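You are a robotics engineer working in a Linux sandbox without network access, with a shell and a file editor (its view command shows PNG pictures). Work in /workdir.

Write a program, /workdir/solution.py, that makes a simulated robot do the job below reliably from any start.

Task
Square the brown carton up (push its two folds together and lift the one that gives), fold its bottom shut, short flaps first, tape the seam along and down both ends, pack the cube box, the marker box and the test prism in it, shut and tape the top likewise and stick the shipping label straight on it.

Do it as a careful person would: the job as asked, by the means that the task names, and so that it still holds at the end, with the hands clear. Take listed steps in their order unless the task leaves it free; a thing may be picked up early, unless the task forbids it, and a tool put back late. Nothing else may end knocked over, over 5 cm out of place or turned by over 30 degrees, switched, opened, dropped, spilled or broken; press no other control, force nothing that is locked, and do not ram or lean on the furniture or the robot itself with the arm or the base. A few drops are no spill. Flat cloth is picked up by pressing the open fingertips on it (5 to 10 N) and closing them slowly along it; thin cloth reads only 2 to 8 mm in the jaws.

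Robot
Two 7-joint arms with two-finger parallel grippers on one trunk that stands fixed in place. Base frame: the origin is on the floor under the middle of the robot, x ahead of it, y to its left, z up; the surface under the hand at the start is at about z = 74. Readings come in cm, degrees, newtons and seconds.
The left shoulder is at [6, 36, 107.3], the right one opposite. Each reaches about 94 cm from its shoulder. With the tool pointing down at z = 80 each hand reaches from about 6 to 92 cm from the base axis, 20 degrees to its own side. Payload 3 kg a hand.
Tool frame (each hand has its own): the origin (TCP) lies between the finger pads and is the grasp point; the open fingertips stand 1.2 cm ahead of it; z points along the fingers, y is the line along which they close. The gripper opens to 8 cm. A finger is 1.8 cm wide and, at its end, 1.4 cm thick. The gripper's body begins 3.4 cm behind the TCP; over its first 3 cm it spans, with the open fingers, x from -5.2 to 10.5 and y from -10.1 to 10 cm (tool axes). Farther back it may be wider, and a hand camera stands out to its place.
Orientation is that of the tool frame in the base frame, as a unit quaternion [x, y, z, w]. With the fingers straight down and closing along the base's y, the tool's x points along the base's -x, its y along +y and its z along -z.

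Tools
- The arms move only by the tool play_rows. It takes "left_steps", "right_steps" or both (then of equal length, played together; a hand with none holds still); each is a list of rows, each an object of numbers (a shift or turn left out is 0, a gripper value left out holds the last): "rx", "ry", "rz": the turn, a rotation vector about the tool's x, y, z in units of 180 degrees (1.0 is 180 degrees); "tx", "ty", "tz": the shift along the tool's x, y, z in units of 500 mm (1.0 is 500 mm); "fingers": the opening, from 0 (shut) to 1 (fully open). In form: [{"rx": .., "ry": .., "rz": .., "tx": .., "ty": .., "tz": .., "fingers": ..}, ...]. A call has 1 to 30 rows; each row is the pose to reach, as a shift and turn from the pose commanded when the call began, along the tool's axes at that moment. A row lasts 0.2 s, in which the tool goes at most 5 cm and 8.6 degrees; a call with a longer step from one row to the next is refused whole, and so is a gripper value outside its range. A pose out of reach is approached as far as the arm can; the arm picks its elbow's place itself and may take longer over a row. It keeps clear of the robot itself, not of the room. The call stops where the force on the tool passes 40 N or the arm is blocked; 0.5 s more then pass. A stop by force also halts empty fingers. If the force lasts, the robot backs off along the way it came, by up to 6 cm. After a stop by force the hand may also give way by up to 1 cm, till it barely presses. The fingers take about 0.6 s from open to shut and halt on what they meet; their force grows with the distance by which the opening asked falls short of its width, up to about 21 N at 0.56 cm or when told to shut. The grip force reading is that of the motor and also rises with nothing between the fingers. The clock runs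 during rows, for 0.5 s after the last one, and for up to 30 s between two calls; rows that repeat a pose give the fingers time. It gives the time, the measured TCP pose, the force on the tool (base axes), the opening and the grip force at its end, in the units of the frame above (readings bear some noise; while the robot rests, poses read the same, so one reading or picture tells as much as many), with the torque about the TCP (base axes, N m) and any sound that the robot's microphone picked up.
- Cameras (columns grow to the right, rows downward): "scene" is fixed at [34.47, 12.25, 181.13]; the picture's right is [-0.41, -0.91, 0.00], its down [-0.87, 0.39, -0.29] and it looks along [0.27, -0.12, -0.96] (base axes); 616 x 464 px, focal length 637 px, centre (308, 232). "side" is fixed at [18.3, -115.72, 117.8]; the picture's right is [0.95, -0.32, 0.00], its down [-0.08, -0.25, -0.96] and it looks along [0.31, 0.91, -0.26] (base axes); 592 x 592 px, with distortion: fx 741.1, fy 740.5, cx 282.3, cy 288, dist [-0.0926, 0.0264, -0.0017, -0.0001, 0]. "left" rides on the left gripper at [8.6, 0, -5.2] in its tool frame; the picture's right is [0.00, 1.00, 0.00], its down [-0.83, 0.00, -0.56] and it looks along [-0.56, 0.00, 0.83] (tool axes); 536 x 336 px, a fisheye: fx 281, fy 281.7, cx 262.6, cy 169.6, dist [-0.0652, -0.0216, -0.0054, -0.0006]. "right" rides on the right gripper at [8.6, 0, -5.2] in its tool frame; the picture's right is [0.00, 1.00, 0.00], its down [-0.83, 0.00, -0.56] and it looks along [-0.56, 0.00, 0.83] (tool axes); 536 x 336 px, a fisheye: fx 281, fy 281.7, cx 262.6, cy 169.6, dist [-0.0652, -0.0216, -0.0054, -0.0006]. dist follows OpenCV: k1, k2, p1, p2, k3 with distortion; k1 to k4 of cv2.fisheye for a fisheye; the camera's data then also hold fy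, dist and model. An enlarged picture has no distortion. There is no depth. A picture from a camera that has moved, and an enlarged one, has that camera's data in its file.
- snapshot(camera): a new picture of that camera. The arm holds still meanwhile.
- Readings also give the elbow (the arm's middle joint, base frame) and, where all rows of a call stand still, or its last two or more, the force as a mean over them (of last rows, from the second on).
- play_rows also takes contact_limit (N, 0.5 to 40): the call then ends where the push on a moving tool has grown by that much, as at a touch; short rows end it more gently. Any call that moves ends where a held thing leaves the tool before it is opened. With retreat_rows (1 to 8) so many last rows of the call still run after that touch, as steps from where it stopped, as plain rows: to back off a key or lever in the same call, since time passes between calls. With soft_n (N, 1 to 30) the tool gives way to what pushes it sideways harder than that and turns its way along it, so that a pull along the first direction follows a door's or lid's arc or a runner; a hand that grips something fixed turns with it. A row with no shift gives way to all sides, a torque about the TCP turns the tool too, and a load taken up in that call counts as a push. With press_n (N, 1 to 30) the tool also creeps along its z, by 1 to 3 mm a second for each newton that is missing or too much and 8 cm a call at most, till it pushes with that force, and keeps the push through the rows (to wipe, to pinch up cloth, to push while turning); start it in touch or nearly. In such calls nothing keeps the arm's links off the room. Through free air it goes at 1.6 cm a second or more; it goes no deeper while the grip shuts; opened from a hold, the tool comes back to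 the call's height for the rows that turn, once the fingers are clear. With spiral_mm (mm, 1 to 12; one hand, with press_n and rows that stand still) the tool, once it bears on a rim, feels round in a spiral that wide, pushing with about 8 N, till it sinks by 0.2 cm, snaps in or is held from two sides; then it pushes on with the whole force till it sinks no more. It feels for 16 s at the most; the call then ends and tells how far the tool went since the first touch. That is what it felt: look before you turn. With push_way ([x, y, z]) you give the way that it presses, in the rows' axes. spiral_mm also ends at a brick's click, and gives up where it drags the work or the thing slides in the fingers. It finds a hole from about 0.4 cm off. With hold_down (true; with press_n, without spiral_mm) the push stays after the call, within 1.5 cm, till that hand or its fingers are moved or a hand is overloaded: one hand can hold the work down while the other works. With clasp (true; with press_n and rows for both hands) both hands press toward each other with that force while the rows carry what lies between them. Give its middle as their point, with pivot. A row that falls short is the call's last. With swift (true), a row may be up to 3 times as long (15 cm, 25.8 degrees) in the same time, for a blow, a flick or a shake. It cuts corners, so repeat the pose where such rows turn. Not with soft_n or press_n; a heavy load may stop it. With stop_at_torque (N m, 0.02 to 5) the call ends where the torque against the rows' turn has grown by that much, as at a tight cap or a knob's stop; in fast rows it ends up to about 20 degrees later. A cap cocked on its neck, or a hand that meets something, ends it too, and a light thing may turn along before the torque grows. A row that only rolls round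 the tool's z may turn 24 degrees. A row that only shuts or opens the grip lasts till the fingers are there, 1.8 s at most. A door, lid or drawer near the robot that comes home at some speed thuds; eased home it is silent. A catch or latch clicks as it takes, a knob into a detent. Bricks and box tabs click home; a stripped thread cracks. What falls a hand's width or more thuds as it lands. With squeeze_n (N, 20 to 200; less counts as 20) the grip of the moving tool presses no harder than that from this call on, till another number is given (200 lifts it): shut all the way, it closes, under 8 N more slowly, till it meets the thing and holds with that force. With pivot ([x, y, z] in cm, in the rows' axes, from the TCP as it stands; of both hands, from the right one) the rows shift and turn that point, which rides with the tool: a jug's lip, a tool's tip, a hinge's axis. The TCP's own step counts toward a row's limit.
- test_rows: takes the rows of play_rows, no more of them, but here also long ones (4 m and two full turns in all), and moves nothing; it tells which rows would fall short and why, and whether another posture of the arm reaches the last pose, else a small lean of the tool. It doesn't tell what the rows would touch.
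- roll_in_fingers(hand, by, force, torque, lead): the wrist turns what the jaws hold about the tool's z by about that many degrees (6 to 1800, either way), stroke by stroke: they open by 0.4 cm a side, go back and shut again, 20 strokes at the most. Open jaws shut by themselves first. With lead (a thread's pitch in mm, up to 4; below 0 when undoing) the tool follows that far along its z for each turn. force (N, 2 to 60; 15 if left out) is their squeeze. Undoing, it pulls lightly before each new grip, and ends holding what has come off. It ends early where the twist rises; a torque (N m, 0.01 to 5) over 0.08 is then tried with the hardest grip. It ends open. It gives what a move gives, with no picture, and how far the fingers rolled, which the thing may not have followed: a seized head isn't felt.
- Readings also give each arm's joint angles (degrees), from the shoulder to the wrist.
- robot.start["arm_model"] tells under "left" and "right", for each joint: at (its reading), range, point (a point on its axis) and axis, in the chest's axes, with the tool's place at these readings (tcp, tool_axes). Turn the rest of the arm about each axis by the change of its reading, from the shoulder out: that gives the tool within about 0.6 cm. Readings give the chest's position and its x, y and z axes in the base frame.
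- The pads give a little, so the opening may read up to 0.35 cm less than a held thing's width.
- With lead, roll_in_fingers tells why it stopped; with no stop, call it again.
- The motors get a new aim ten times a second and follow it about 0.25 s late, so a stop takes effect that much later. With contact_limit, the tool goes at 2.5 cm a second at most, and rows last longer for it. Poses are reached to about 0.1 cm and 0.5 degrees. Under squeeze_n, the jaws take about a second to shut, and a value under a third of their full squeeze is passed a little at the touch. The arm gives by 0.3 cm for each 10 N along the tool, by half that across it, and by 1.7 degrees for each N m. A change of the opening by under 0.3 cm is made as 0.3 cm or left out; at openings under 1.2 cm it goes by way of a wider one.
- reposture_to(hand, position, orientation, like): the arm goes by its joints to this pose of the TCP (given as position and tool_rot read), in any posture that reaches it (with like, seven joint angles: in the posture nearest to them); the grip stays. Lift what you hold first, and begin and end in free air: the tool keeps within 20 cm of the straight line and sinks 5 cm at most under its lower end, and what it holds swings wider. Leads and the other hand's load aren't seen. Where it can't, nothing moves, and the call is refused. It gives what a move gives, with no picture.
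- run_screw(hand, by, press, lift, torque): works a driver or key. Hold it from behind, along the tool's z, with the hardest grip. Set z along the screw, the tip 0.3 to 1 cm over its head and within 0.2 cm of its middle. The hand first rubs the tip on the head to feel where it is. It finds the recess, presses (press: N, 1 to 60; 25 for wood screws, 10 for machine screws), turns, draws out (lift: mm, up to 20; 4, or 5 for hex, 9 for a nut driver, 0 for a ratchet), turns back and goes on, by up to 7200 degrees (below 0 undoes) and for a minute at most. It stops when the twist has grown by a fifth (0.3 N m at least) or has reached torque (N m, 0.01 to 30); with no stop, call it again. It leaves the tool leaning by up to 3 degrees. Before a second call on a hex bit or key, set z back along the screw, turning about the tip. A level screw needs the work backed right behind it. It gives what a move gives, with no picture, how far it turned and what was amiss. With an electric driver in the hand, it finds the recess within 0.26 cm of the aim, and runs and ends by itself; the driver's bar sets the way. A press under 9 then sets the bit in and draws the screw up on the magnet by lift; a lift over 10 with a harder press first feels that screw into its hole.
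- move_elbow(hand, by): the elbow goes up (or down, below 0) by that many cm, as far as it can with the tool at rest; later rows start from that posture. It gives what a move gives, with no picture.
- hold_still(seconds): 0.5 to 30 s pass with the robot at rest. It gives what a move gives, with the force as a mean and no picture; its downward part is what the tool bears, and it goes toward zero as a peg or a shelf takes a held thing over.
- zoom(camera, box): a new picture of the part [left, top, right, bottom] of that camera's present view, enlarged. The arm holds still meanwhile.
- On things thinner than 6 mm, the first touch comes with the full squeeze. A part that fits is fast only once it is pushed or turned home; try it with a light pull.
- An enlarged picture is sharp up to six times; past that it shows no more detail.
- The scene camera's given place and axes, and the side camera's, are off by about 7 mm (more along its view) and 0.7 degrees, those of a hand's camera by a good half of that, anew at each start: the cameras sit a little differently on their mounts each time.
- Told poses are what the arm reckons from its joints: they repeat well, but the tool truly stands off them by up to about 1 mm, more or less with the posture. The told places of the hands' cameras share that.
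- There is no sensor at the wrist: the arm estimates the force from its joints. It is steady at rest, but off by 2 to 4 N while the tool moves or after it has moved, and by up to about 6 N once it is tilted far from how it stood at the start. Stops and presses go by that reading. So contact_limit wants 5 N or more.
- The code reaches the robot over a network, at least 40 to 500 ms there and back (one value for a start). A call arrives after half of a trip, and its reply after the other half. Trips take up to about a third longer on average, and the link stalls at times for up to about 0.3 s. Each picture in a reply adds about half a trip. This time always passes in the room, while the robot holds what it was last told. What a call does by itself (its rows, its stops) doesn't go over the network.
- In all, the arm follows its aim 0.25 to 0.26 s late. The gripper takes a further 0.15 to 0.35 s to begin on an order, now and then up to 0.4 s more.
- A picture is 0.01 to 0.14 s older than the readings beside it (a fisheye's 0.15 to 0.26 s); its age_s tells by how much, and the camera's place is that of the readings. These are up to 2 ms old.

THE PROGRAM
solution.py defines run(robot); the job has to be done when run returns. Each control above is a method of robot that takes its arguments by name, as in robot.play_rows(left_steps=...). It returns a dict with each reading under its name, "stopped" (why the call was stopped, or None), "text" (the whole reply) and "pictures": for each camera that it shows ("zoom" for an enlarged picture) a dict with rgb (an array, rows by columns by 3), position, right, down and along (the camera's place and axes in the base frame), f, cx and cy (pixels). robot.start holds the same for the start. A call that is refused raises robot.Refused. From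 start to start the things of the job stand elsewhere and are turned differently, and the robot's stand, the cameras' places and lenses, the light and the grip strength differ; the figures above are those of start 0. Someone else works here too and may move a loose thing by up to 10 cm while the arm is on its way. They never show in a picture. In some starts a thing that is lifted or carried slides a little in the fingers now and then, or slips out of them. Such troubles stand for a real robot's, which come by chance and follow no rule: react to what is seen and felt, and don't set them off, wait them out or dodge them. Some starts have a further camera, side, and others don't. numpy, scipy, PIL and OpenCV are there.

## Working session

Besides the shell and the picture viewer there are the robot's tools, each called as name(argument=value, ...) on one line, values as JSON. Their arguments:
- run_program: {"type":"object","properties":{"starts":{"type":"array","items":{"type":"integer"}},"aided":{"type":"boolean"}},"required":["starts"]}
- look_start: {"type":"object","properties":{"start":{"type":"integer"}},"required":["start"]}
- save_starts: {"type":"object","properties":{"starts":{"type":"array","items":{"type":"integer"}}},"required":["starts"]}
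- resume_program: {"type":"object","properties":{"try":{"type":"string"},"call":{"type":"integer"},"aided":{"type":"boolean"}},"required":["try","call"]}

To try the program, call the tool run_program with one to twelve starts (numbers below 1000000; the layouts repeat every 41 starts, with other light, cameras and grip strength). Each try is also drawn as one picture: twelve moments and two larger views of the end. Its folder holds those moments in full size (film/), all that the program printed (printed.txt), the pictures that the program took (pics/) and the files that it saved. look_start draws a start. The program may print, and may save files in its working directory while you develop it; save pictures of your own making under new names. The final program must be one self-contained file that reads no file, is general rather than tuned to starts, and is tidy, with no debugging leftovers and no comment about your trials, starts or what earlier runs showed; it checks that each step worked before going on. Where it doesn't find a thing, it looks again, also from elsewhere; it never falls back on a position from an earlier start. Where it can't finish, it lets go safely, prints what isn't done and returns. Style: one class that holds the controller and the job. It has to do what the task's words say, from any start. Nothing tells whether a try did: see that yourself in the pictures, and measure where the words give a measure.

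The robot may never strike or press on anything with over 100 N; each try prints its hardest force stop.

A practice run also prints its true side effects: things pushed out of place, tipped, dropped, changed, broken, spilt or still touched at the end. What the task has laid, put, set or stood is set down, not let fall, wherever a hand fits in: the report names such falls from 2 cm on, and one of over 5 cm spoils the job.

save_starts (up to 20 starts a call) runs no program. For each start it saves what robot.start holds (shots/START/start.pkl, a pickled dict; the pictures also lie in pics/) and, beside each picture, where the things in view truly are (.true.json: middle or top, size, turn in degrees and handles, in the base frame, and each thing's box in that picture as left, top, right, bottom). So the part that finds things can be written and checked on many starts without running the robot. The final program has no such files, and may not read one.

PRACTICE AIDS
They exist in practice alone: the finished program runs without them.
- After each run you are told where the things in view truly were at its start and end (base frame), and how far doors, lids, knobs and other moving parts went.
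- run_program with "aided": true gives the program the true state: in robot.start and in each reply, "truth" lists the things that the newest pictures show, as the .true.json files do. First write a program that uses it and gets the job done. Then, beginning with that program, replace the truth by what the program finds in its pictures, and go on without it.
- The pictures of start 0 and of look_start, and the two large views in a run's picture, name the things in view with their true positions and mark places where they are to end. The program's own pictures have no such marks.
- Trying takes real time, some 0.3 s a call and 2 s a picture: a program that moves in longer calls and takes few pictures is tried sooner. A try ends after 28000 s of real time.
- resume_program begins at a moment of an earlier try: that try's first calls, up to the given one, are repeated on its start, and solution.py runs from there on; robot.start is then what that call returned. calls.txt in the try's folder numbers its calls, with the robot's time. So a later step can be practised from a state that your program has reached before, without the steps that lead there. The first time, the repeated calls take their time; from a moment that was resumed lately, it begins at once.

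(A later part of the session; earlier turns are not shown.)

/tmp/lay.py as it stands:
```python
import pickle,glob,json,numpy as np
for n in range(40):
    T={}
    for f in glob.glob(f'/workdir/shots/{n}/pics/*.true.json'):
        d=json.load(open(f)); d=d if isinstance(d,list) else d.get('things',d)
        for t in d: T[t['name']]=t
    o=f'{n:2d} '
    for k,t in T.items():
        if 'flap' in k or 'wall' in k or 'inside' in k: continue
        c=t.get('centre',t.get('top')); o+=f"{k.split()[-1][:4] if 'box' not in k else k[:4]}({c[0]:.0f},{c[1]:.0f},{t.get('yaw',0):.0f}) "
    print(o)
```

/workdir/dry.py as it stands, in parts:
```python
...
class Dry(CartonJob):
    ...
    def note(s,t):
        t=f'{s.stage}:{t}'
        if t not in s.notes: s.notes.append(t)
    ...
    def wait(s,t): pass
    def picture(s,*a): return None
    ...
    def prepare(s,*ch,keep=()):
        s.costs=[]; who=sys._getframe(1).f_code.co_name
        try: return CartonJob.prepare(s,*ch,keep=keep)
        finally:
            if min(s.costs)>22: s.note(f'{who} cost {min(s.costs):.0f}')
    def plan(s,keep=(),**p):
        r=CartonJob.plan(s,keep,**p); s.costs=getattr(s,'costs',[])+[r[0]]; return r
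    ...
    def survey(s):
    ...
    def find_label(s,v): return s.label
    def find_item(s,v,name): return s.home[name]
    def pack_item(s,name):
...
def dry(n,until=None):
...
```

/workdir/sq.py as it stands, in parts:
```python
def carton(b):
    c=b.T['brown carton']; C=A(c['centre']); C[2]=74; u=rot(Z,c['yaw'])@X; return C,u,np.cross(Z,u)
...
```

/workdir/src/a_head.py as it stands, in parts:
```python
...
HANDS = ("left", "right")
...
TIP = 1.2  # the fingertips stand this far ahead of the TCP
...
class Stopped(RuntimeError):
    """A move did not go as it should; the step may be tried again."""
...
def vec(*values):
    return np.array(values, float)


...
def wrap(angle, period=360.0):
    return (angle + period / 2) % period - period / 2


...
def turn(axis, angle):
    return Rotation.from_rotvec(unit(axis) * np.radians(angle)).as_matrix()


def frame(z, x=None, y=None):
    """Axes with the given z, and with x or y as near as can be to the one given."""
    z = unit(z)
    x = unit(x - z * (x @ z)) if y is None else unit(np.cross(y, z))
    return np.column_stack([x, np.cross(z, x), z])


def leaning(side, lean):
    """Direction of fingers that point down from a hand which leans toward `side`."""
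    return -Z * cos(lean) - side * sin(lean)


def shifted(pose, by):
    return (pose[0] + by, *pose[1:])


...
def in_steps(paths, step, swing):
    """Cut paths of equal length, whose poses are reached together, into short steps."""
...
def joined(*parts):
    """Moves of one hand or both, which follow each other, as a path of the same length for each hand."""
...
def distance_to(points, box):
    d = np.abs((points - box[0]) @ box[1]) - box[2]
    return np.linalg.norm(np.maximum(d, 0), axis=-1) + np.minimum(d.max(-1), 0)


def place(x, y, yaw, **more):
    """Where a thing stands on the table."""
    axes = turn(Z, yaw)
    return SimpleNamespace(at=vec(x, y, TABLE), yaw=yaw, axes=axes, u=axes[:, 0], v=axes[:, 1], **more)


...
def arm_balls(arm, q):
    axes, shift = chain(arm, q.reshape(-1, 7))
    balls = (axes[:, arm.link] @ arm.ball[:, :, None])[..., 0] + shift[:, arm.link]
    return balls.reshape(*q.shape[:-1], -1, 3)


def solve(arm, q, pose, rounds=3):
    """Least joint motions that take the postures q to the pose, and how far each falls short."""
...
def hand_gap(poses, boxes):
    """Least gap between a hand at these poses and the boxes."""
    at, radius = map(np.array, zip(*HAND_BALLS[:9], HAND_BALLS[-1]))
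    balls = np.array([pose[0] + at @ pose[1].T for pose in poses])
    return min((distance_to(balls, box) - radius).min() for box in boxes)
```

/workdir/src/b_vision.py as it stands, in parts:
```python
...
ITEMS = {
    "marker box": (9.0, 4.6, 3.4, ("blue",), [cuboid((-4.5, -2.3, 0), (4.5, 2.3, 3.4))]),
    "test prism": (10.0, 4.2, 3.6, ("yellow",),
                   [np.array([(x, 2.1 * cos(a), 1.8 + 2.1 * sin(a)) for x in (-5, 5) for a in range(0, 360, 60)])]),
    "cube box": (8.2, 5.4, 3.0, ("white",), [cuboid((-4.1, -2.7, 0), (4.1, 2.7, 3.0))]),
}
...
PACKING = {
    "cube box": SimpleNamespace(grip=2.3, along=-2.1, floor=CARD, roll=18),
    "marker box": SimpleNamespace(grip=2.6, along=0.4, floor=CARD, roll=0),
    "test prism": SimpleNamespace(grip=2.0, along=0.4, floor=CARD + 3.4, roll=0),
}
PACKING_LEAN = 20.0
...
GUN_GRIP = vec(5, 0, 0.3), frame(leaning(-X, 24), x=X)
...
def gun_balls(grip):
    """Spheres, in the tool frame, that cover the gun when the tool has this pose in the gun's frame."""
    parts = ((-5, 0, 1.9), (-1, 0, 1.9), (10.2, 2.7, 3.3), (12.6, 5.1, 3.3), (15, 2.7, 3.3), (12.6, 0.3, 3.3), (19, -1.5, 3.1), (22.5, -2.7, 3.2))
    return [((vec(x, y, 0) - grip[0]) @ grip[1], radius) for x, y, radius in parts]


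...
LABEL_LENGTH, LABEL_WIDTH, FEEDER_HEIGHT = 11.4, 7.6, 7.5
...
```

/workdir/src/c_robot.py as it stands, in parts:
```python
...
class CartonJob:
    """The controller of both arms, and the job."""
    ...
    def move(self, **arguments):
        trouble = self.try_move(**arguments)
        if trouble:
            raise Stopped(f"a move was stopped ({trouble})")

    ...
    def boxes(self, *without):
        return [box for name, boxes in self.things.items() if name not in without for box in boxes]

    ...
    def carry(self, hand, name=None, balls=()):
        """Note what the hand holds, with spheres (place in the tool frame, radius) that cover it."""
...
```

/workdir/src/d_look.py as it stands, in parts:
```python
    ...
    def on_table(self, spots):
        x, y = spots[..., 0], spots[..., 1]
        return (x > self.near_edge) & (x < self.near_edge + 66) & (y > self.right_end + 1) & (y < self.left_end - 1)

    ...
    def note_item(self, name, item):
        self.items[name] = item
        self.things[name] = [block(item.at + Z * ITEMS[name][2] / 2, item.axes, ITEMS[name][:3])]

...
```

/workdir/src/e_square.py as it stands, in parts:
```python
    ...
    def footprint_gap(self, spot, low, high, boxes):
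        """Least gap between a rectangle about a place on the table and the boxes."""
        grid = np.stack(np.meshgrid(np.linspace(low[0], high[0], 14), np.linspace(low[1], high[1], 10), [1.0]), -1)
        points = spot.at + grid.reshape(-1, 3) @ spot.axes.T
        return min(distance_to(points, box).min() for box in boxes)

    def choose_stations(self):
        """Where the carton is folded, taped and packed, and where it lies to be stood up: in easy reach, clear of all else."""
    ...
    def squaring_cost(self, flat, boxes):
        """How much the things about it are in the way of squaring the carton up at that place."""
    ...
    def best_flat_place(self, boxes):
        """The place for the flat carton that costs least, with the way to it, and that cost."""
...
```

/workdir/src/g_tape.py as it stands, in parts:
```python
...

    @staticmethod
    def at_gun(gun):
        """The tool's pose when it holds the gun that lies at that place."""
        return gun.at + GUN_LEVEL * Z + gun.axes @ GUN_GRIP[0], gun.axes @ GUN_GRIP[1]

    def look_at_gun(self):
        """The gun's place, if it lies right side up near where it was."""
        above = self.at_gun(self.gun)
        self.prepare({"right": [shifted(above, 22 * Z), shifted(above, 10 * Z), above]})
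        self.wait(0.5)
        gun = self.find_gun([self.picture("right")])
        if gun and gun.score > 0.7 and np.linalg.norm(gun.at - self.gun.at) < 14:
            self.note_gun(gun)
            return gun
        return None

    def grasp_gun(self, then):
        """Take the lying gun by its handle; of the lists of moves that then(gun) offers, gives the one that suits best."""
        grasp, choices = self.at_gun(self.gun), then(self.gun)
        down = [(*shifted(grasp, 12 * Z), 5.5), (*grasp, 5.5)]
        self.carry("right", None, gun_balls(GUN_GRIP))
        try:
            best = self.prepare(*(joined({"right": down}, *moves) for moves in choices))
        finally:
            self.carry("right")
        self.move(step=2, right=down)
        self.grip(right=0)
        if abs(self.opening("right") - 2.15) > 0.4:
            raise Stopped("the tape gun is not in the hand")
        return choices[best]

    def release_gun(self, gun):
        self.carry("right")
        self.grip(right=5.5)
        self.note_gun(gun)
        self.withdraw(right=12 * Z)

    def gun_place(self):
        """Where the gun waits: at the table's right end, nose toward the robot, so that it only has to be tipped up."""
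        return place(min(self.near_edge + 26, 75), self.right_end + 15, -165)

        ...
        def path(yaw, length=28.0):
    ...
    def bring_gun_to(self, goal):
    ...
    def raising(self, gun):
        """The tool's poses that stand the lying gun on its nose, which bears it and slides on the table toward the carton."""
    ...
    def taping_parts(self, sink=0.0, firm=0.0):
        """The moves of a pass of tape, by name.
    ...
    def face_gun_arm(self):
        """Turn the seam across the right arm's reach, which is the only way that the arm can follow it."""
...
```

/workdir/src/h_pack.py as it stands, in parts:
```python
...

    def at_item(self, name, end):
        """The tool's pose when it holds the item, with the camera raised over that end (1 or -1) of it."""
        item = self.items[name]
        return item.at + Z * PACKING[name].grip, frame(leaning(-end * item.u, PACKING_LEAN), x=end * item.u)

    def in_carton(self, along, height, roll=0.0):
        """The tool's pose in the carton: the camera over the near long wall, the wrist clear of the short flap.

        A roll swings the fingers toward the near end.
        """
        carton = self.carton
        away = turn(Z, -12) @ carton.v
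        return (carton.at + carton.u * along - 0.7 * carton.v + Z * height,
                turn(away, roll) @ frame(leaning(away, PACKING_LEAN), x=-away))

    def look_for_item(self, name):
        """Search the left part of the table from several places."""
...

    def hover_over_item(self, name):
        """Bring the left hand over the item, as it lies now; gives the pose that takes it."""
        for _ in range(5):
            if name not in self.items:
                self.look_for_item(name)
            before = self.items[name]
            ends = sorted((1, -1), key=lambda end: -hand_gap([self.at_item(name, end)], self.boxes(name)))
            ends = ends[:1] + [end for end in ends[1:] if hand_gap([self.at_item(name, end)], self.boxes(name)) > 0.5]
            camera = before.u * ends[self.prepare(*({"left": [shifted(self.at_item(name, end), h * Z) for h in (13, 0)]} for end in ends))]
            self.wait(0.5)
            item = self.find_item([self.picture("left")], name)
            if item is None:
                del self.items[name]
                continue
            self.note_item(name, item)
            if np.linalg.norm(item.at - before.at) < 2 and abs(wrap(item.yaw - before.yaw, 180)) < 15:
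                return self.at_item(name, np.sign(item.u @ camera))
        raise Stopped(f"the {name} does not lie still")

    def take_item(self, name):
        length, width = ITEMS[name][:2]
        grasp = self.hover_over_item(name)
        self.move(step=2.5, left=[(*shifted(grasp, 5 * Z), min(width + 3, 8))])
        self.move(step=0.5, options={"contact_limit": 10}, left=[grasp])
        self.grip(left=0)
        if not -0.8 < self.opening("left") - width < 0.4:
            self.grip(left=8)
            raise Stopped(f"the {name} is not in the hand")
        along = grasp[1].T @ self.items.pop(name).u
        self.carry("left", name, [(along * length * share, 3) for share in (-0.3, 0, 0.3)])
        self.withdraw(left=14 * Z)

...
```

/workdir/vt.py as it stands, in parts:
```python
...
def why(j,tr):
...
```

```bash
cd /workdir; awk '/^308 /,/^386 /' runs/070_start16/log.txt | sed -e 's/l\[.*\] r\[/r[/' -e 's/ q\[[^]]*\]//' | grep -v "^## plan" | cut -c1-170 | head -80
```

```text
308 play t686 r[ 59.5 -24.8 115.8] F[-0.1 -0.8  0.2] g5.66
## == d1 call 308 t 686 cpu 2
309 repo t688 r[ 70.8 -49.2 110.8] F[1.  1.8 0.3] g5.66
310 repo t690 r[ 59.9 -57.9  99.1] F[ 1.1 -1.6  1.1] g5.66
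311 hold t690 r[ 59.9 -57.9  99.2] F[ 1.6 -1.3  1.4] g5.66
313 repo t693 r[ 59.9 -57.9  99.2] F[-1.1 -0.2  1.6] g5.66
314 repo t695 r[ 48.3 -48.6 119.5] F[ 0.2 -0.8  0. ] g5.66
315 repo t697 r[ 39.5 -36.  115. ] F[ 0.1 -1.1  1.7] g5.66
316 hold t698 r[ 39.5 -35.9 115. ] F[-0.3 -1.3  2.4] g5.66
319 repo t700 r[ 50.7 -55.  113.9] F[-1.  -0.9  1.6] g5.66
320 play t702 r[ 50.6 -55.  113.9] F[-1.1 -1.   1.7] g7.96
## handle None
322 repo t704 r[ 50.6 -35.  114. ] F[ 1.1 -1.1  1.5] g7.96
323 play t705 r[ 50.7 -35.  114. ] F[ 1.1 -1.   1.4] g7.96
## handle [ 57.  -12.2  94.9] [ 0.3  0.9 -0.2]
##  gun [[59.0, -21.7, 109.2]] y114.0 t90 n324
325 repo t707 r[ 51.1 -25.2 119. ] F[-0.4 -0.1 -0.6] g7.96
326 play t709 r[ 51.1 -25.2 118.9] F[-0.4  0.4 -0.4] g7.96
328 repo t710 r[ 35.  -12.1 119. ] F[-0.3 -0.6  0.3] g7.96
329 play t712 r[ 35.  -12.2 119. ] F[-0.5 -0.6  0.4] g7.96
331 repo t714 r[ 35.  -12.1 119. ] F[ 0.  -1.3  0.3] g7.96
332 repo t716 r[ 51.1   0.9 118.9] F[ 0.1 -2.5  0.9] g7.96
333 play t717 r[ 51.    0.9 118.9] F[-0.1 -2.5 -0.2] g7.96
## handle [ 56.5 -12.9  94.9] [ 0.2  0.9 -0.3]
##  gun [[59.0, -21.7, 109.2]] y114.0 t90 n334
335 repo t723 r[ 56.5 -13.3 113.5] F[-0.2  2.6  1.5] g7.96
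336 play t725 r[ 56.  -14.9 100.8] F[-0.8 -0.1  1.9] g7.49 !None ['heard: snap']
337 play t727 r[ 55.8 -15.6  99. ] F[-1.5 -0.9  3.2] g7.49 !stopped in row 7 (right hand): the force on the tool changed by as much as was asked; the commanded pose now l
338 play t729 r[ 55.8 -15.5  99. ] F[-0.3 -0.2  1.8] g0.00
## STOPPED 338 in fetch_gun: the tape gun is not in the hand
339 play t731 r[ 55.8 -15.5  99. ] F[ 0.2 -0.1  1.4] g2.50
340 play t733 r[ 56.  -14.5 101.8] F[-1.  -1.2  1.5] g2.50
341 repo t735 r[ 60.  -57.8  99.3] F[-0.6  1.5  1.8] g2.50
342 hold t736 r[ 60.  -57.8  99.3] F[-0.6  1.4  1.7] g2.50
344 repo t738 r[ 60.  -57.9  99.3] F[-0.8 -0.6  0.1] g2.50
345 repo t742 r[ 39.5 -36.  115. ] F[ 1.4 -1.5  1. ] g2.50
346 hold t743 r[ 39.5 -36.  115. ] F[ 1.3 -1.6  1.1] g2.50
349 repo t745 r[ 50.7 -55.  114. ] F[-0.9  0.8  0.7] g2.50
350 play t747 r[ 50.7 -55.  114. ] F[-0.9 -0.1  0.7] g8.00
## handle [ 59.8 -24.4  95.4] [-0.7  0.7 -0. ]
##  gun [[60.3, -24.8, 95.3]] y141.0 t0 n351
352 repo t750 r[ 53.9 -37.4 119.4] F[-0.2 -3.1  0.2] g8.00
353 play t752 r[ 53.9 -37.4 119.3] F[ 1.3 -2.5 -0.2] g8.00
355 repo t754 r[ 37.8 -24.4 119.3] F[ 0.4 -1.1  2.8] g8.00
356 play t755 r[ 37.8 -24.4 119.3] F[ 0.5 -1.4  2.8] g8.00
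358 repo t757 r[ 53.9 -11.4 119.3] F[-1.7 -1.1 -0.1] g8.00
359 play t758 r[ 53.8 -11.4 119.4] F[-1.8 -0.1 -0.4] g8.00
## handle [ 59.9 -24.4  95.4] [-0.8  0.6  0. ]
##  gun [[60.3, -24.8, 95.3]] y141.0 t0 n360
361 repo t765 r[ 60.3 -24.8 112.6] F[ 1.2  0.5 -1. ] g8.00
362 play t768 r[ 61.6 -25.8  99.9] F[0.8 0.5 0.3] g7.49
363 play t771 r[ 63.  -26.8  95.3] F[-0.5 -2.   0.9] g7.49
364 play t772 r[ 63.  -26.8  95.2] F[-0.4 -0.9  1.3] g2.22
365 play t777 r[ 59.1 -23.9 124.2] F[-0.4 -0.6 -3.3] g2.18
366 play t784 r[ 47.8 -60.6 106. ] F[-0.8 -0.4 -2.9] g2.18
367 play t791 r[ 47.8 -60.6  97.4] F[ 0.7 -1.2  0.5] g2.18
368 play t792 r[ 47.8 -60.6  97.3] F[ 1.6 -0.9 -0.5] g2.18 !stopped in row 3 (right hand): the force on the tool changed by as much as was asked; the commanded pose now l
369 play t798 r[ 64.1 -44.5  76.8] F[-2.9 -2.6 12.9] g2.18
370 play t799 r[ 64.1 -44.5  76.8] F[-2.6 -2.9 12.7] g2.18
371 play t802 r[ 64.1 -44.5  76.7] F[ 0.1 -0.4  2.3] g7.02
372 play t804 r[ 65.9 -42.6  81.8] F[-1.7 -1.2  1.3] g7.02
373 play t805 r[ 65.9 -42.5  81.8] F[-2.1 -1.5  1.3] g5.50
374 play t806 r[ 66.  -42.4  93.8] F[0.  0.1 1.1] g5.50
375 repo t808 r[ 60.1 -45.9  99.2] F[-0.2  0.3  0.6] g5.50
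376 hold t810 r[ 60.1 -45.9  99.2] F[-0.3  0.3  0.8] g5.50
378 repo t813 r[ 52.1 -51.2  88.7] F[0.5 0.3 1. ] g5.50
379 repo t815 r[ 75.8 -56.9 104.5] F[ 0.5 -2.3  1.2] g5.50
380 repo t817 r[ 70.5 -38.2  89.2] F[-0.3 -0.4  1.5] g5.50
381 play t819 r[ 70.5 -38.2  77.2] F[-2.1 -1.   0.5] g5.50
382 play t821 r[ 70.5 -38.2  77.2] F[-2.5 -1.7  0. ] g2.18
383 play t828 r[ 58.  -65.6  77.2] F[-2.5 -1.9  2.8] g2.18
384 play t833 r[ 59.9 -58.   77.2] F[-0.3 -1.   0.8] g2.18
385 play t835 r[ 59.9 -58.   77.2] F[-0.  -1.4  0.8] g5.50
386 play t836 r[ 59.9 -58.   89.1] F[ 0.1 -0.4  0.2] g5.50
```

```bash
cd /workdir; cp -r src old/src_070; cat v/d0.txt v/d1.txt | cut -c1-300 | grep -E "^(0|1|2|3|6|12|21|32) "; cat > /tmp/a.py <<'E'
import sys; sys.path.insert(0,'/workdir')
from dry import *
for n in (12,35,31,19):
    j=Dry(n); j.survey(); print(n,'label',j.label.at[:2],j.label.yaw, 'xe',j.near_edge)
    for k,it in j.items.items():
        print('  ',k,it.at[:2],it.yaw,[(round(hand_gap([j.at_item(k,e)],j.boxes(k,'carton')),1), round(j.plan(left=[shifted(j.at_item(k,e),h*Z) for h in (13,0)])[0])) for e in (1,-1)])
E
OMP_NUM_THREADS=1 python /tmp/a.py
```

```text
1 xe 52.333333333333336 st [ 62.83 -11.  ] legs 133 cpu 23 pack:take_item left ball20 feeder -2 | pack:grip left ball20 feeder -2 | pack:withdraw left ball20 feeder -2
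3 xe 44.33333333333333 st [ 57.83 -11.  ] legs 123 cpu 29 tidy:withdraw right short 4
6 xe 49.0 st [61. -7.] legs 131 cpu 33 
12 xe 48.333333333333336 st [60.33 -9.  ] legs 105 cpu 27 pack:hover_over_item cost 10000 | pack:FAIL the arms have no posture for the next move in pack>pack_item>pack_item>attempt
0 xe 39.333333333333336 st [ 54.33 -13.  ] legs 134 cpu 26 tidy:withdraw right short 3
2 xe 30.666666666666657 st [ 50.17 -13.  ] legs 141 cpu 33 turn:clasp cost 32
21 xe 39.333333333333336 st [ 54.33 -13.  ] legs 139 cpu 26 tidy:withdraw right short 3
32 xe 50.00000000000001 st [62. -7.] legs 129 cpu 29 pack:hover_over_item cost 25 | pack:take_item left ball28 feeder -2 | pack:take_item left ball23 feeder -2 | pack:grip left ball23 feeder -2 | pack:withdraw left ball23 feeder -2
12 label [83. 30.] -180.0 xe 48.333333333333336
   marker box [83.8 18.6] 168.0 [(np.float64(-2.2), 10000), (np.float64(-2.3), 1)]
   test prism [56.5 31.6] 236.0 [(np.float64(9.6), 1), (np.float64(12.1), 1)]
   cube box [79.8 41.9] 153.0 [(np.float64(-2.6), 8), (np.float64(-0.1), 4)]
35 label [82.9 30.9] -173.0 xe 45.0
   marker box [52.1 42.8] -92.0 [(np.float64(5.4), 1), (np.float64(3.3), 1)]
   test prism [68.  36.4] -46.0 [(np.float64(3.3), 1), (np.float64(1.6), 1)]
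   cube box [83.7 14.6] -19.0 [(np.float64(-0.7), 1), (np.float64(1.3), 10000)]
31 label [73. 30.] -180.0 xe 39.33333333333334
   marker box [69.3 41.9] 150.0 [(np.float64(-2.3), 3), (np.float64(0.7), 35)]
   test prism [59.1 27.6] 98.0 [(np.float64(-2.9), 1), (np.float64(-2.5), 2)]
   cube box [54.1 41.5] 13.0 [(np.float64(2.6), 10), (np.float64(2.1), 10)]
19 label [69.2 40.1] -178.0 xe 38.99999999999999
   marker box [64.5 21.3] 140.0 [(np.float64(5.2), 1), (np.float64(2.2), 2)]
   test prism [59.7 37.1] -88.0 [(np.float64(-2.9), 1), (np.float64(-2.6), 1)]
   cube box [47.7 25.2] -9.0 [(np.float64(7.9), 8), (np.float64(4.9), 0)]
```

```bash
cd /workdir; python - <<'E'
s=open('src/h_pack.py').read()
a=s.index("    def at_item("); b=s.index("    def in_carton(")
s=s[:a]+'''    @staticmethod
    def at_item(name, item, end):
        """The tool's pose when it holds the item, with the camera raised over that end (1 or -1) of it."""
        return item.at + Z * PACKING[name].grip, frame(leaning(-end * item.u, PACKING_LEAN), x=end * item.u)

    def ways_to_take(self, name, item, margin):
        """The left hand's ways down to the item that are in reach, and leave that much room for the hand and the lifted item."""
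        length, width, boxes = *ITEMS[name][:2], self.boxes(name)
        rim = [(x, y * side, z) for x, y in ((-length / 2, width / 2), (length / 2, width / 2), (-1, width / 2 + 2.5), (1, width / 2 + 2.5))
               for side in (-1, 1) for z in (1.5, FEEDER_HEIGHT)]
        if min(distance_to(item.at + rim @ item.axes.T, box).min() for box in boxes) < margin - 0.3:
            return []
        grasps = [self.at_item(name, item, end) for end in (1, -1)]
        ways = [{"left": [shifted(grasp, 13 * Z), grasp]} for grasp in grasps if hand_gap([grasp], boxes) > margin]
        return [way for way in ways if self.plan(**way)[0] < 25]

    def drag_item(self, name):
        """Press the shut fingertips on an item that can't be taken where it lies, and slide it to where it can."""
        item, (length, width, height) = self.items[name], ITEMS[name][:3]
        half, boxes = vec(length, width) / 2, self.boxes(name)
        room = min(self.footprint_gap(item, -half, half, boxes), 1)
        for shift in (far * turn(Z, yaw)[:, 0] for far in (3, 5, 7, 10, 14) for yaw in range(0, 360, 30)):
            way = [place(*(item.at + share * shift)[:2], item.yaw) for share in (0.25, 0.5, 0.75, 1)]
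            if (self.on_table(way[-1].at - 4 * X + 3 * Y) and min(self.footprint_gap(spot, -half, half, boxes) for spot in way) >= room
                    and self.ways_to_take(name, way[-1], 1.2)):
                break
        else:
            return
        top = item.at + Z * (height + TIP)
        paths = [[(top + by, frame(-Z, x=turn(Z, yaw) @ item.u), 0) for by in (10 * Z, Z, -0.35 * Z, shift - 0.35 * Z, shift + 10 * Z)]
                 for yaw in range(0, 360, 30)]
        gaps = [min(hand_gap(path, boxes), 1.5) for path in paths]
        paths = [path for path, gap in zip(paths, gaps) if gap > max(gaps) - 0.5]
        path = paths[self.prepare(*({"left": path} for path in paths))]
        self.move(step=2, left=path[:2])
        self.move(step=0.3, left=path[2:3])
        self.move(step=0.6, left=path[3:4])
        self.note_item(name, way[-1])
        self.move(step=2, left=[(*path[4][:2], 8)])

'''+s[b:]
a=s.index("    def hover_over_item("); b=s.index("    def take_item(")
s=s[:a]+'''    def hover_over_item(self, name):
        """Bring the left hand over the item, as it lies now; gives the pose that takes it."""
        for margin in (0.3, 0.3, 0.3, 0.3, 0, -1, -2, -3):
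            if name not in self.items:
                self.look_for_item(name)
            before = self.items[name]
            ways = self.ways_to_take(name, before, margin)
            self.prepare(*(ways or ({"left": [shifted(self.at_item(name, before, end), 13 * Z)]} for end in (1, -1))))
            self.wait(0.5)
            item = self.find_item([self.picture("left")], name)
            if item is None:
                del self.items[name]
                continue
            self.note_item(name, item)
            if np.linalg.norm(item.at - before.at) < 1 and abs(wrap(item.yaw - before.yaw, 180)) < 10:
                if ways:
                    return self.at_item(name, item, np.sign(item.u @ self.aim["left"][1][:, 0]))
                self.drag_item(name)
        raise Stopped(f"the {name} does not lie still")

'''+s[b:]
open('src/h_pack.py','w').write(s)
s=open('dry.py').read()
s=s.replace("def find_item(s,v,name): return s.home[name]","def find_item(s,v,name): return s.items.get(name) or s.home[name]\n    def drag_item(s,name):\n        a=s.items[name].at; CartonJob.drag_item(s,name); s.note(f'DRAG {name[:4]} {(s.items[name].at-a)[:2].round()}')")
open('dry.py','w').write(s)
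E
cat > /tmp/a.py <<'E'
import sys; sys.path.insert(0,'/workdir')
from dry import *
j=Dry(30); j.survey(); j.gun_home=j.gun; j.bring_gun_to(j.gun_place()); j.choose_stations()
print(j.carton.at,j.carton.yaw,j.label.at,j.near_edge,j.leaflet.at,{k:v.at[:2] for k,v in j.items.items()})
c,way=j.best_flat_place(j.boxes('carton')); print(c,way[-1].at,way[-1].yaw, j.squaring_cost(j.carton,j.boxes('carton')))
def hands(flat,height,cameras): return {hand:(flat.at+flat.u*along+Z*(height+TIP),frame(-Z,x=flat.axes@camera),4) for hand,along,camera in zip(HANDS,(-5,21),cameras)}
for cams in [(-Y,-Y),(-X,-Y),(-Y,X),(-X,X),(Y,-Y),(Y,X),(Y,Y)]:
    st=[hands(j.carton,12,cams),*(hands(f,.3,cams) for f in [j.carton,*way])]; P={h:[s[h] for s in st] for h in HANDS}
    print(cams,hand_gap(sum(P.values(),[]),j.boxes('carton')),j.plan(**P)[0],j.plan(left=P['left'])[0],j.plan(right=P['right'])[0])
for n in (31,13,38):
    j=dry(n,'tape'); j.face_gun_arm(); parts=j.taping_parts(); g=j.gun
    j.carry("right",None,gun_balls(GUN_GRIP)); grasp=j.at_gun(g)
    P=joined({'right':[shifted(grasp,12*Z),grasp]},parts['close'],{'right':j.raising(g)},*list(parts.values())[1:])
    c,tr=j.plan(**P); print(n,j.carton.at,j.carton.yaw,j.label.at,j.leaflet.at,c,why(j,tr))
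E
OMP_NUM_THREADS=1 python /tmp/a.py
```

```text
[72.79 -8.78 74.  ] -141.87481802870425 [81.2 19.7 74. ] 44.333333333333336 [ 91.05 -19.31  74.  ] {'marker box': array([59.5, 18.1]), 'test prism': array([56.5, 30.8]), 'cube box': array([54.9,  3.6])}
0.49181076004448365 [ 71.33 -13.    74.  ] -100.0 12.018212282674892
(array([-0., -1., -0.]), array([-0., -1., -0.])) 7.018927414651452 10001.13912136072 10000.0 1.1391213607201498
(array([-1., -0., -0.]), array([-0., -1., -0.])) 7.003130883247 10001.13912136072 10000.0 1.1391213607201498
(array([-0., -1., -0.]), array([1., 0., 0.])) 7.018927414651452 10000.960419882815 10000.0 0.9604198828152164
(array([-1., -0., -0.]), array([1., 0., 0.])) 7.003130883247 10000.960419882815 10000.0 0.9604198828152164
(array([0., 1., 0.]), array([-0., -1., -0.])) 7.13047391443858 10001.13912136072 10000.0 1.1391213607201498
(array([0., 1., 0.]), array([1., 0., 0.])) 7.13047391443858 10000.960419882815 10000.0 0.9604198828152164
(array([0., 1., 0.]), array([0., 1., 0.])) 7.13047391443858 10001.147356041038 10000.0 1.1473560410379668
31 [ 54.33 -13.    74.  ] -70.55199517324058 [73. 30. 74.] [88.04 -6.46 74.  ] 111.51921532037025 l[-68, -43, 95, 109, 50, 70, -61] margin 16(j7) gap 3.5@106 sp 10 | r[-70, 67, 79, 100, -65, 100, 9] margin 4(j2) gap 7.1@36 sp 16 | mutual -6.3 at [98, 8, 29] of 113
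13 [ 57.17 -11.    74.  ] -69.9468637637948 [76.5 28.  74. ] [84.37 -6.6  74.  ] 32.14615504236289 l[17, 12, 22, 111, -2, 54, -30] margin 38(j7) gap 4.6@70 sp 12 | r[-66, 71, 76, 81, -70, 104, -3] margin 0(j2) gap 7.9@36 sp 11 | mutual 2.2 at [51, 13, 23] of 113
38 [ 56.5 -11.   74. ] -69.6488880684551 [80.3 25.4 74. ] [ 88.25 -12.66  74.  ] 29.89172543422516 l[20, 10, 19, 112, -1, 54, -30] margin 35(j7) gap 8.6@71 sp 13 | r[124, -51, -129, 86, -46, 87, -10] margin 2(j5) gap 7.1@88 sp 27 | mutual 2.1 at [96, 17, 28] of 113
```

```bash
cd /workdir; cat > /tmp/a.py <<'E'
import sys; sys.path.insert(0,'/workdir')
from dry import *
import copy
for n in (31,13,38,16):
    j=dry(n,'tape'); j.face_gun_arm(); parts=j.taping_parts(); g=j.gun
    j.carry("right",None,gun_balls(GUN_GRIP)); grasp=j.at_gun(g)
    P=joined({'right':[shifted(grasp,12*Z),grasp]},parts['close'],{'right':j.raising(g)},*list(parts.values())[1:])
    poses=in_steps(P,4.5,9); print(g.at,j.right_end)
    for h in HANDS:
        tr,c=j.ways(h,poses[h])
        for i in (0,1,2,5,10,19): 
            if i<len(c): print('  ',round(c[i],1),why(j,{h:tr[:,i]}))
E
OMP_NUM_THREADS=1 python /tmp/a.py
```

```text
[ 65.33 -50.    74.  ] -65.00000000000001
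   2.2 l[-68, -46, 93, 109, 53, 72, -62] margin 16(j7) gap 3.6@105 sp 10 | 
   2.2 l[-68, -43, 95, 109, 50, 70, -61] margin 16(j7) gap 3.5@106 sp 10 | 
   2.2 l[-68, -54, 89, 108, 60, 78, -65] margin 16(j7) gap 4.0@103 sp 10 | 
   2.3 l[-69, -37, 99, 110, 44, 66, -57] margin 17(j7) gap 3.3@105 sp 11 | 
   2.9 l[110, 36, -80, 110, 43, 65, -56] margin 17(j7) gap 3.3@105 sp 11 | 
   3.5 l[110, 69, -99, 107, 72, 90, -69] margin 17(j7) gap 3.3@52 sp 9 | 
   9.2 r[-63, 49, 62, 102, -48, 86, 2] margin 7(j5) gap 5.8@88 sp 17 | 
   12.5 r[-70, 67, 79, 100, -65, 100, 9] margin 4(j2) gap 7.1@36 sp 16 | 
   13.7 r[119, -46, -121, 102, -45, 83, 0] margin 4(j5) gap 7.8@88 sp 21 | 
   138.4 r[-71, 93, 97, 99, -86, 121, 14] margin 0(j2) gap 7.3@36 sp 13 | 
   453.0 r[-131, -81, 94, 100, 60, 95, -66] margin 0(j2) gap -4.4@85 sp 24 | 
   551.0 r[21, 34, -38, 105, 9, 69, -35] margin 0(j5) gap -0.6@90 sp 24 | 
[ 69.67 -59.67  74.  ] -74.66666666666667
   0.4 l[30, 11, 8, 111, 1, 54, -33] margin 30(j7) gap 6.3@63 sp 13 | 
   0.5 l[37, 11, 1, 111, 3, 54, -34] margin 27(j7) gap 6.3@69 sp 13 | 
   0.5 l[22, 11, 16, 111, -1, 54, -31] margin 35(j7) gap 6.3@60 sp 12 | 
   0.6 l[17, 12, 22, 111, -2, 54, -30] margin 38(j7) gap 4.6@70 sp 12 | 
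   1.0 l[72, 13, -36, 111, 13, 55, -40] margin 21(j7) gap 6.8@104 sp 12 | 
   1.9 l[104, 33, -76, 108, 40, 64, -57] margin 18(j7) gap 7.8@104 sp 11 | 
   23.5 r[-66, 71, 76, 81, -70, 104, -3] margin 0(j2) gap 7.9@36 sp 11 | 
   24.5 r[125, -52, -130, 83, -47, 88, -11] margin 2(j5) gap 7.2@88 sp 30 | 
   51.7 r[-64, 67, 71, 82, -65, 100, -5] margin 8(j2) gap 7.9@36 sp 22 | 
   171.7 r[-63, 64, 68, 82, -62, 98, -6] margin 12(j2) gap 8.4@85 sp 22 | 
   641.3 r[11, 47, -40, 86, 14, 76, -45] margin 0(j5) gap 0.9@91 sp 20 | 
   992.8 r[23, 58, -59, 85, 31, 80, -54] margin 0(j5) gap 0.9@91 sp 17 | 
[ 69.   -58.67  74.  ] -73.66666666666666
   0.4 l[33, 10, 5, 112, 2, 54, -32] margin 28(j7) gap 8.6@71 sp 13 | 
   0.4 l[33, 10, 6, 112, 2, 54, -32] margin 28(j7) gap 8.6@71 sp 13 | 
   0.5 l[40, 10, -2, 112, 4, 54, -33] margin 26(j7) gap 8.6@71 sp 13 | 
   0.6 l[20, 10, 19, 112, -1, 54, -30] margin 35(j7) gap 8.6@71 sp 13 | 
   0.7 l[10, 11, 29, 112, -4, 54, -28] margin 44(j7) gap 7.5@70 sp 12 | 
   1.9 l[103, 28, -73, 110, 34, 61, -53] margin 17(j7) gap 8.6@71 sp 11 | 
   21.2 r[124, -51, -129, 86, -46, 87, -10] margin 2(j5) gap 7.1@88 sp 27 | 
   24.4 r[122, -53, -126, 86, -49, 89, -9] margin 5(j5) gap 5.1@88 sp 22 | 
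   36.9 r[-67, 71, 77, 84, -70, 104, -2] margin 0(j2) gap 7.8@36 sp 11 | 
   145.5 r[-65, 66, 71, 85, -65, 99, -3] margin 8(j2) gap 7.6@36 sp 22 | 
   623.0 r[17, 49, -47, 89, 19, 76, -47] margin 0(j5) gap 0.6@91 sp 19 | 
   918.0 r[24, 56, -58, 88, 29, 79, -53] margin 0(j5) gap 0.6@91 sp 17 | 
[ 65.33 -56.    74.  ] -71.0
   0.4 l[37, 9, 4, 113, 2, 54, -31] margin 27(j7) gap 8.6@71 sp 13 | 
   0.4 l[33, 9, 8, 113, 1, 54, -30] margin 28(j7) gap 8.6@71 sp 13 | 
   0.5 l[40, 9, 1, 113, 3, 54, -31] margin 26(j7) gap 8.6@71 sp 13 | 
   0.6 l[49, 9, -8, 113, 5, 54, -32] margin 24(j7) gap 8.6@71 sp 13 | 
   0.7 l[59, 10, -18, 113, 7, 54, -34] margin 22(j7) gap 8.6@71 sp 13 | 
   1.8 l[104, 23, -69, 111, 29, 59, -48] margin 18(j7) gap 8.6@71 sp 11 | 
   8.4 r[115, -50, -120, 98, -50, 86, -4] margin 7(j5) gap 5.4@88 sp 17 | 
   8.6 r[-65, 50, 60, 98, -50, 86, -4] margin 7(j5) gap 5.4@88 sp 17 | 
   8.9 r[115, -49, -120, 98, -50, 86, -4] margin 7(j5) gap 5.7@88 sp 18 | 
   13.3 r[-66, 50, 61, 98, -51, 87, -4] margin 8(j5) gap 5.0@88 sp 18 | 
   170.0 r[-60, 44, 52, 99, -43, 82, -7] margin 3(j5) gap 8.1@88 sp 33 | 
   546.5 r[13, 36, -35, 101, 6, 69, -39] margin 0(j5) gap -0.6@90 sp 24 | 
```

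```bash
cd /workdir; cat > /tmp/a.py <<'E'
import sys; sys.path.insert(0,'/workdir')
from dry import *
for n in map(int,sys.argv[1:]):
    j=dry(n,'tape'); j.face_gun_arm(); parts=j.taping_parts(); g0=j.gun
    j.carry("right",None,gun_balls(GUN_GRIP)); j.things.pop('tape gun')
    def P(g):
        grasp=j.at_gun(g); return in_steps(joined({'right':[shifted(grasp,12*Z),grasp]},parts['close'],{'right':j.raising(g)},*list(parts.values())[1:]),4.5,9)
    print(n,g0.at,j.carton.at)
    if n==31:
        tr,c=j.ways('left',P(g0)['left'],solve(j.arm['left'],vec(37,9,4,113,2,54,-31)[None],P(g0)['left'][0],20)[0][0]); print(c,why(j,{'left':tr[:,0]}))
        b=arm_balls(j.arm['left'],tr[:,0])[:,:18]
        for k,bx in j.things.items(): print(k,np.min([distance_to(b,x)-j.arm['left'].radius[:18] for x in bx]).round(1),end=' ')
        print()
    for yaw in (-150,-165,-180):
        print('  ',yaw,[[int(min(999,j.ways('right',P(place(g0.at[0]+dx,y,yaw))['right'])[1][0])) for y in (-50,-55,-60)] for dx in (-4,0,4)],flush=True)
E
export OMP_NUM_THREADS=1; (python /tmp/a.py 31 13 1 > /tmp/o1 &  python /tmp/a.py 38 2 7 > /tmp/o2; wait); cat /tmp/o1 /tmp/o2
```

```text
31 [ 65.33 -50.    74.  ] [ 54.33 -13.    74.  ]
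[7.75] l[37, 9, 4, 113, 2, 54, -31] margin 27(j7) gap 1.3@101 sp 13 | 
leaflet 29.0 carton 8.6 feeder 21.6 marker box 33.1 test prism 24.5 cube box 35.3 
   -150 [[11, 12, 14], [14, 12, 11], [18, 17, 10]]
   -165 [[9, 8, 8], [9, 8, 10], [9, 8, 18]]
   -180 [[8, 9, 9], [8, 10, 8], [14, 8, 12]]
13 [ 69.67 -59.67  74.  ] [ 57.17 -11.    74.  ]
   -150 [[8, 5, 5], [8, 7, 12], [8, 7, 6]]
   -165 [[13, 44, 6], [13, 9, 18], [12, 8, 11]]
   -180 [[6, 10, 15], [5, 5, 12], [8, 5, 7]]
1 [ 75.   -59.67  74.  ] [ 62.83 -11.    74.  ]
   -150 [[6, 6, 5], [6, 6, 6], [6, 6, 727]]
   -165 [[8, 7, 6], [4, 7, 7], [7, 4, 50]]
   -180 [[4, 4, 6], [6, 4, 11], [7, 5, 999]]
38 [ 69.   -58.67  74.  ] [ 56.5 -11.   74. ]
   -150 [[9, 5, 5], [19, 6, 5], [10, 5, 5]]
   -165 [[13, 30, 6], [13, 13, 13], [12, 9, 15]]
   -180 [[6, 10, 11], [13, 5, 6], [17, 5, 6]]
2 [ 56.67 -61.67  74.  ] [ 50.17 -13.    74.  ]
   -150 [[5, 5, 5], [5, 5, 5], [6, 5, 4]]
   -165 [[5, 5, 5], [6, 4, 4], [4, 6, 5]]
   -180 [[6, 5, 4], [5, 5, 6], [5, 5, 6]]
7 [ 75.   -62.67  74.  ] [61.33 -9.   74.  ]
   -150 [[6, 6, 5], [6, 6, 6], [6, 6, 6]]
   -165 [[8, 7, 6], [6, 7, 7], [7, 5, 181]]
   -180 [[5, 5, 6], [6, 5, 11], [7, 6, 999]]
```

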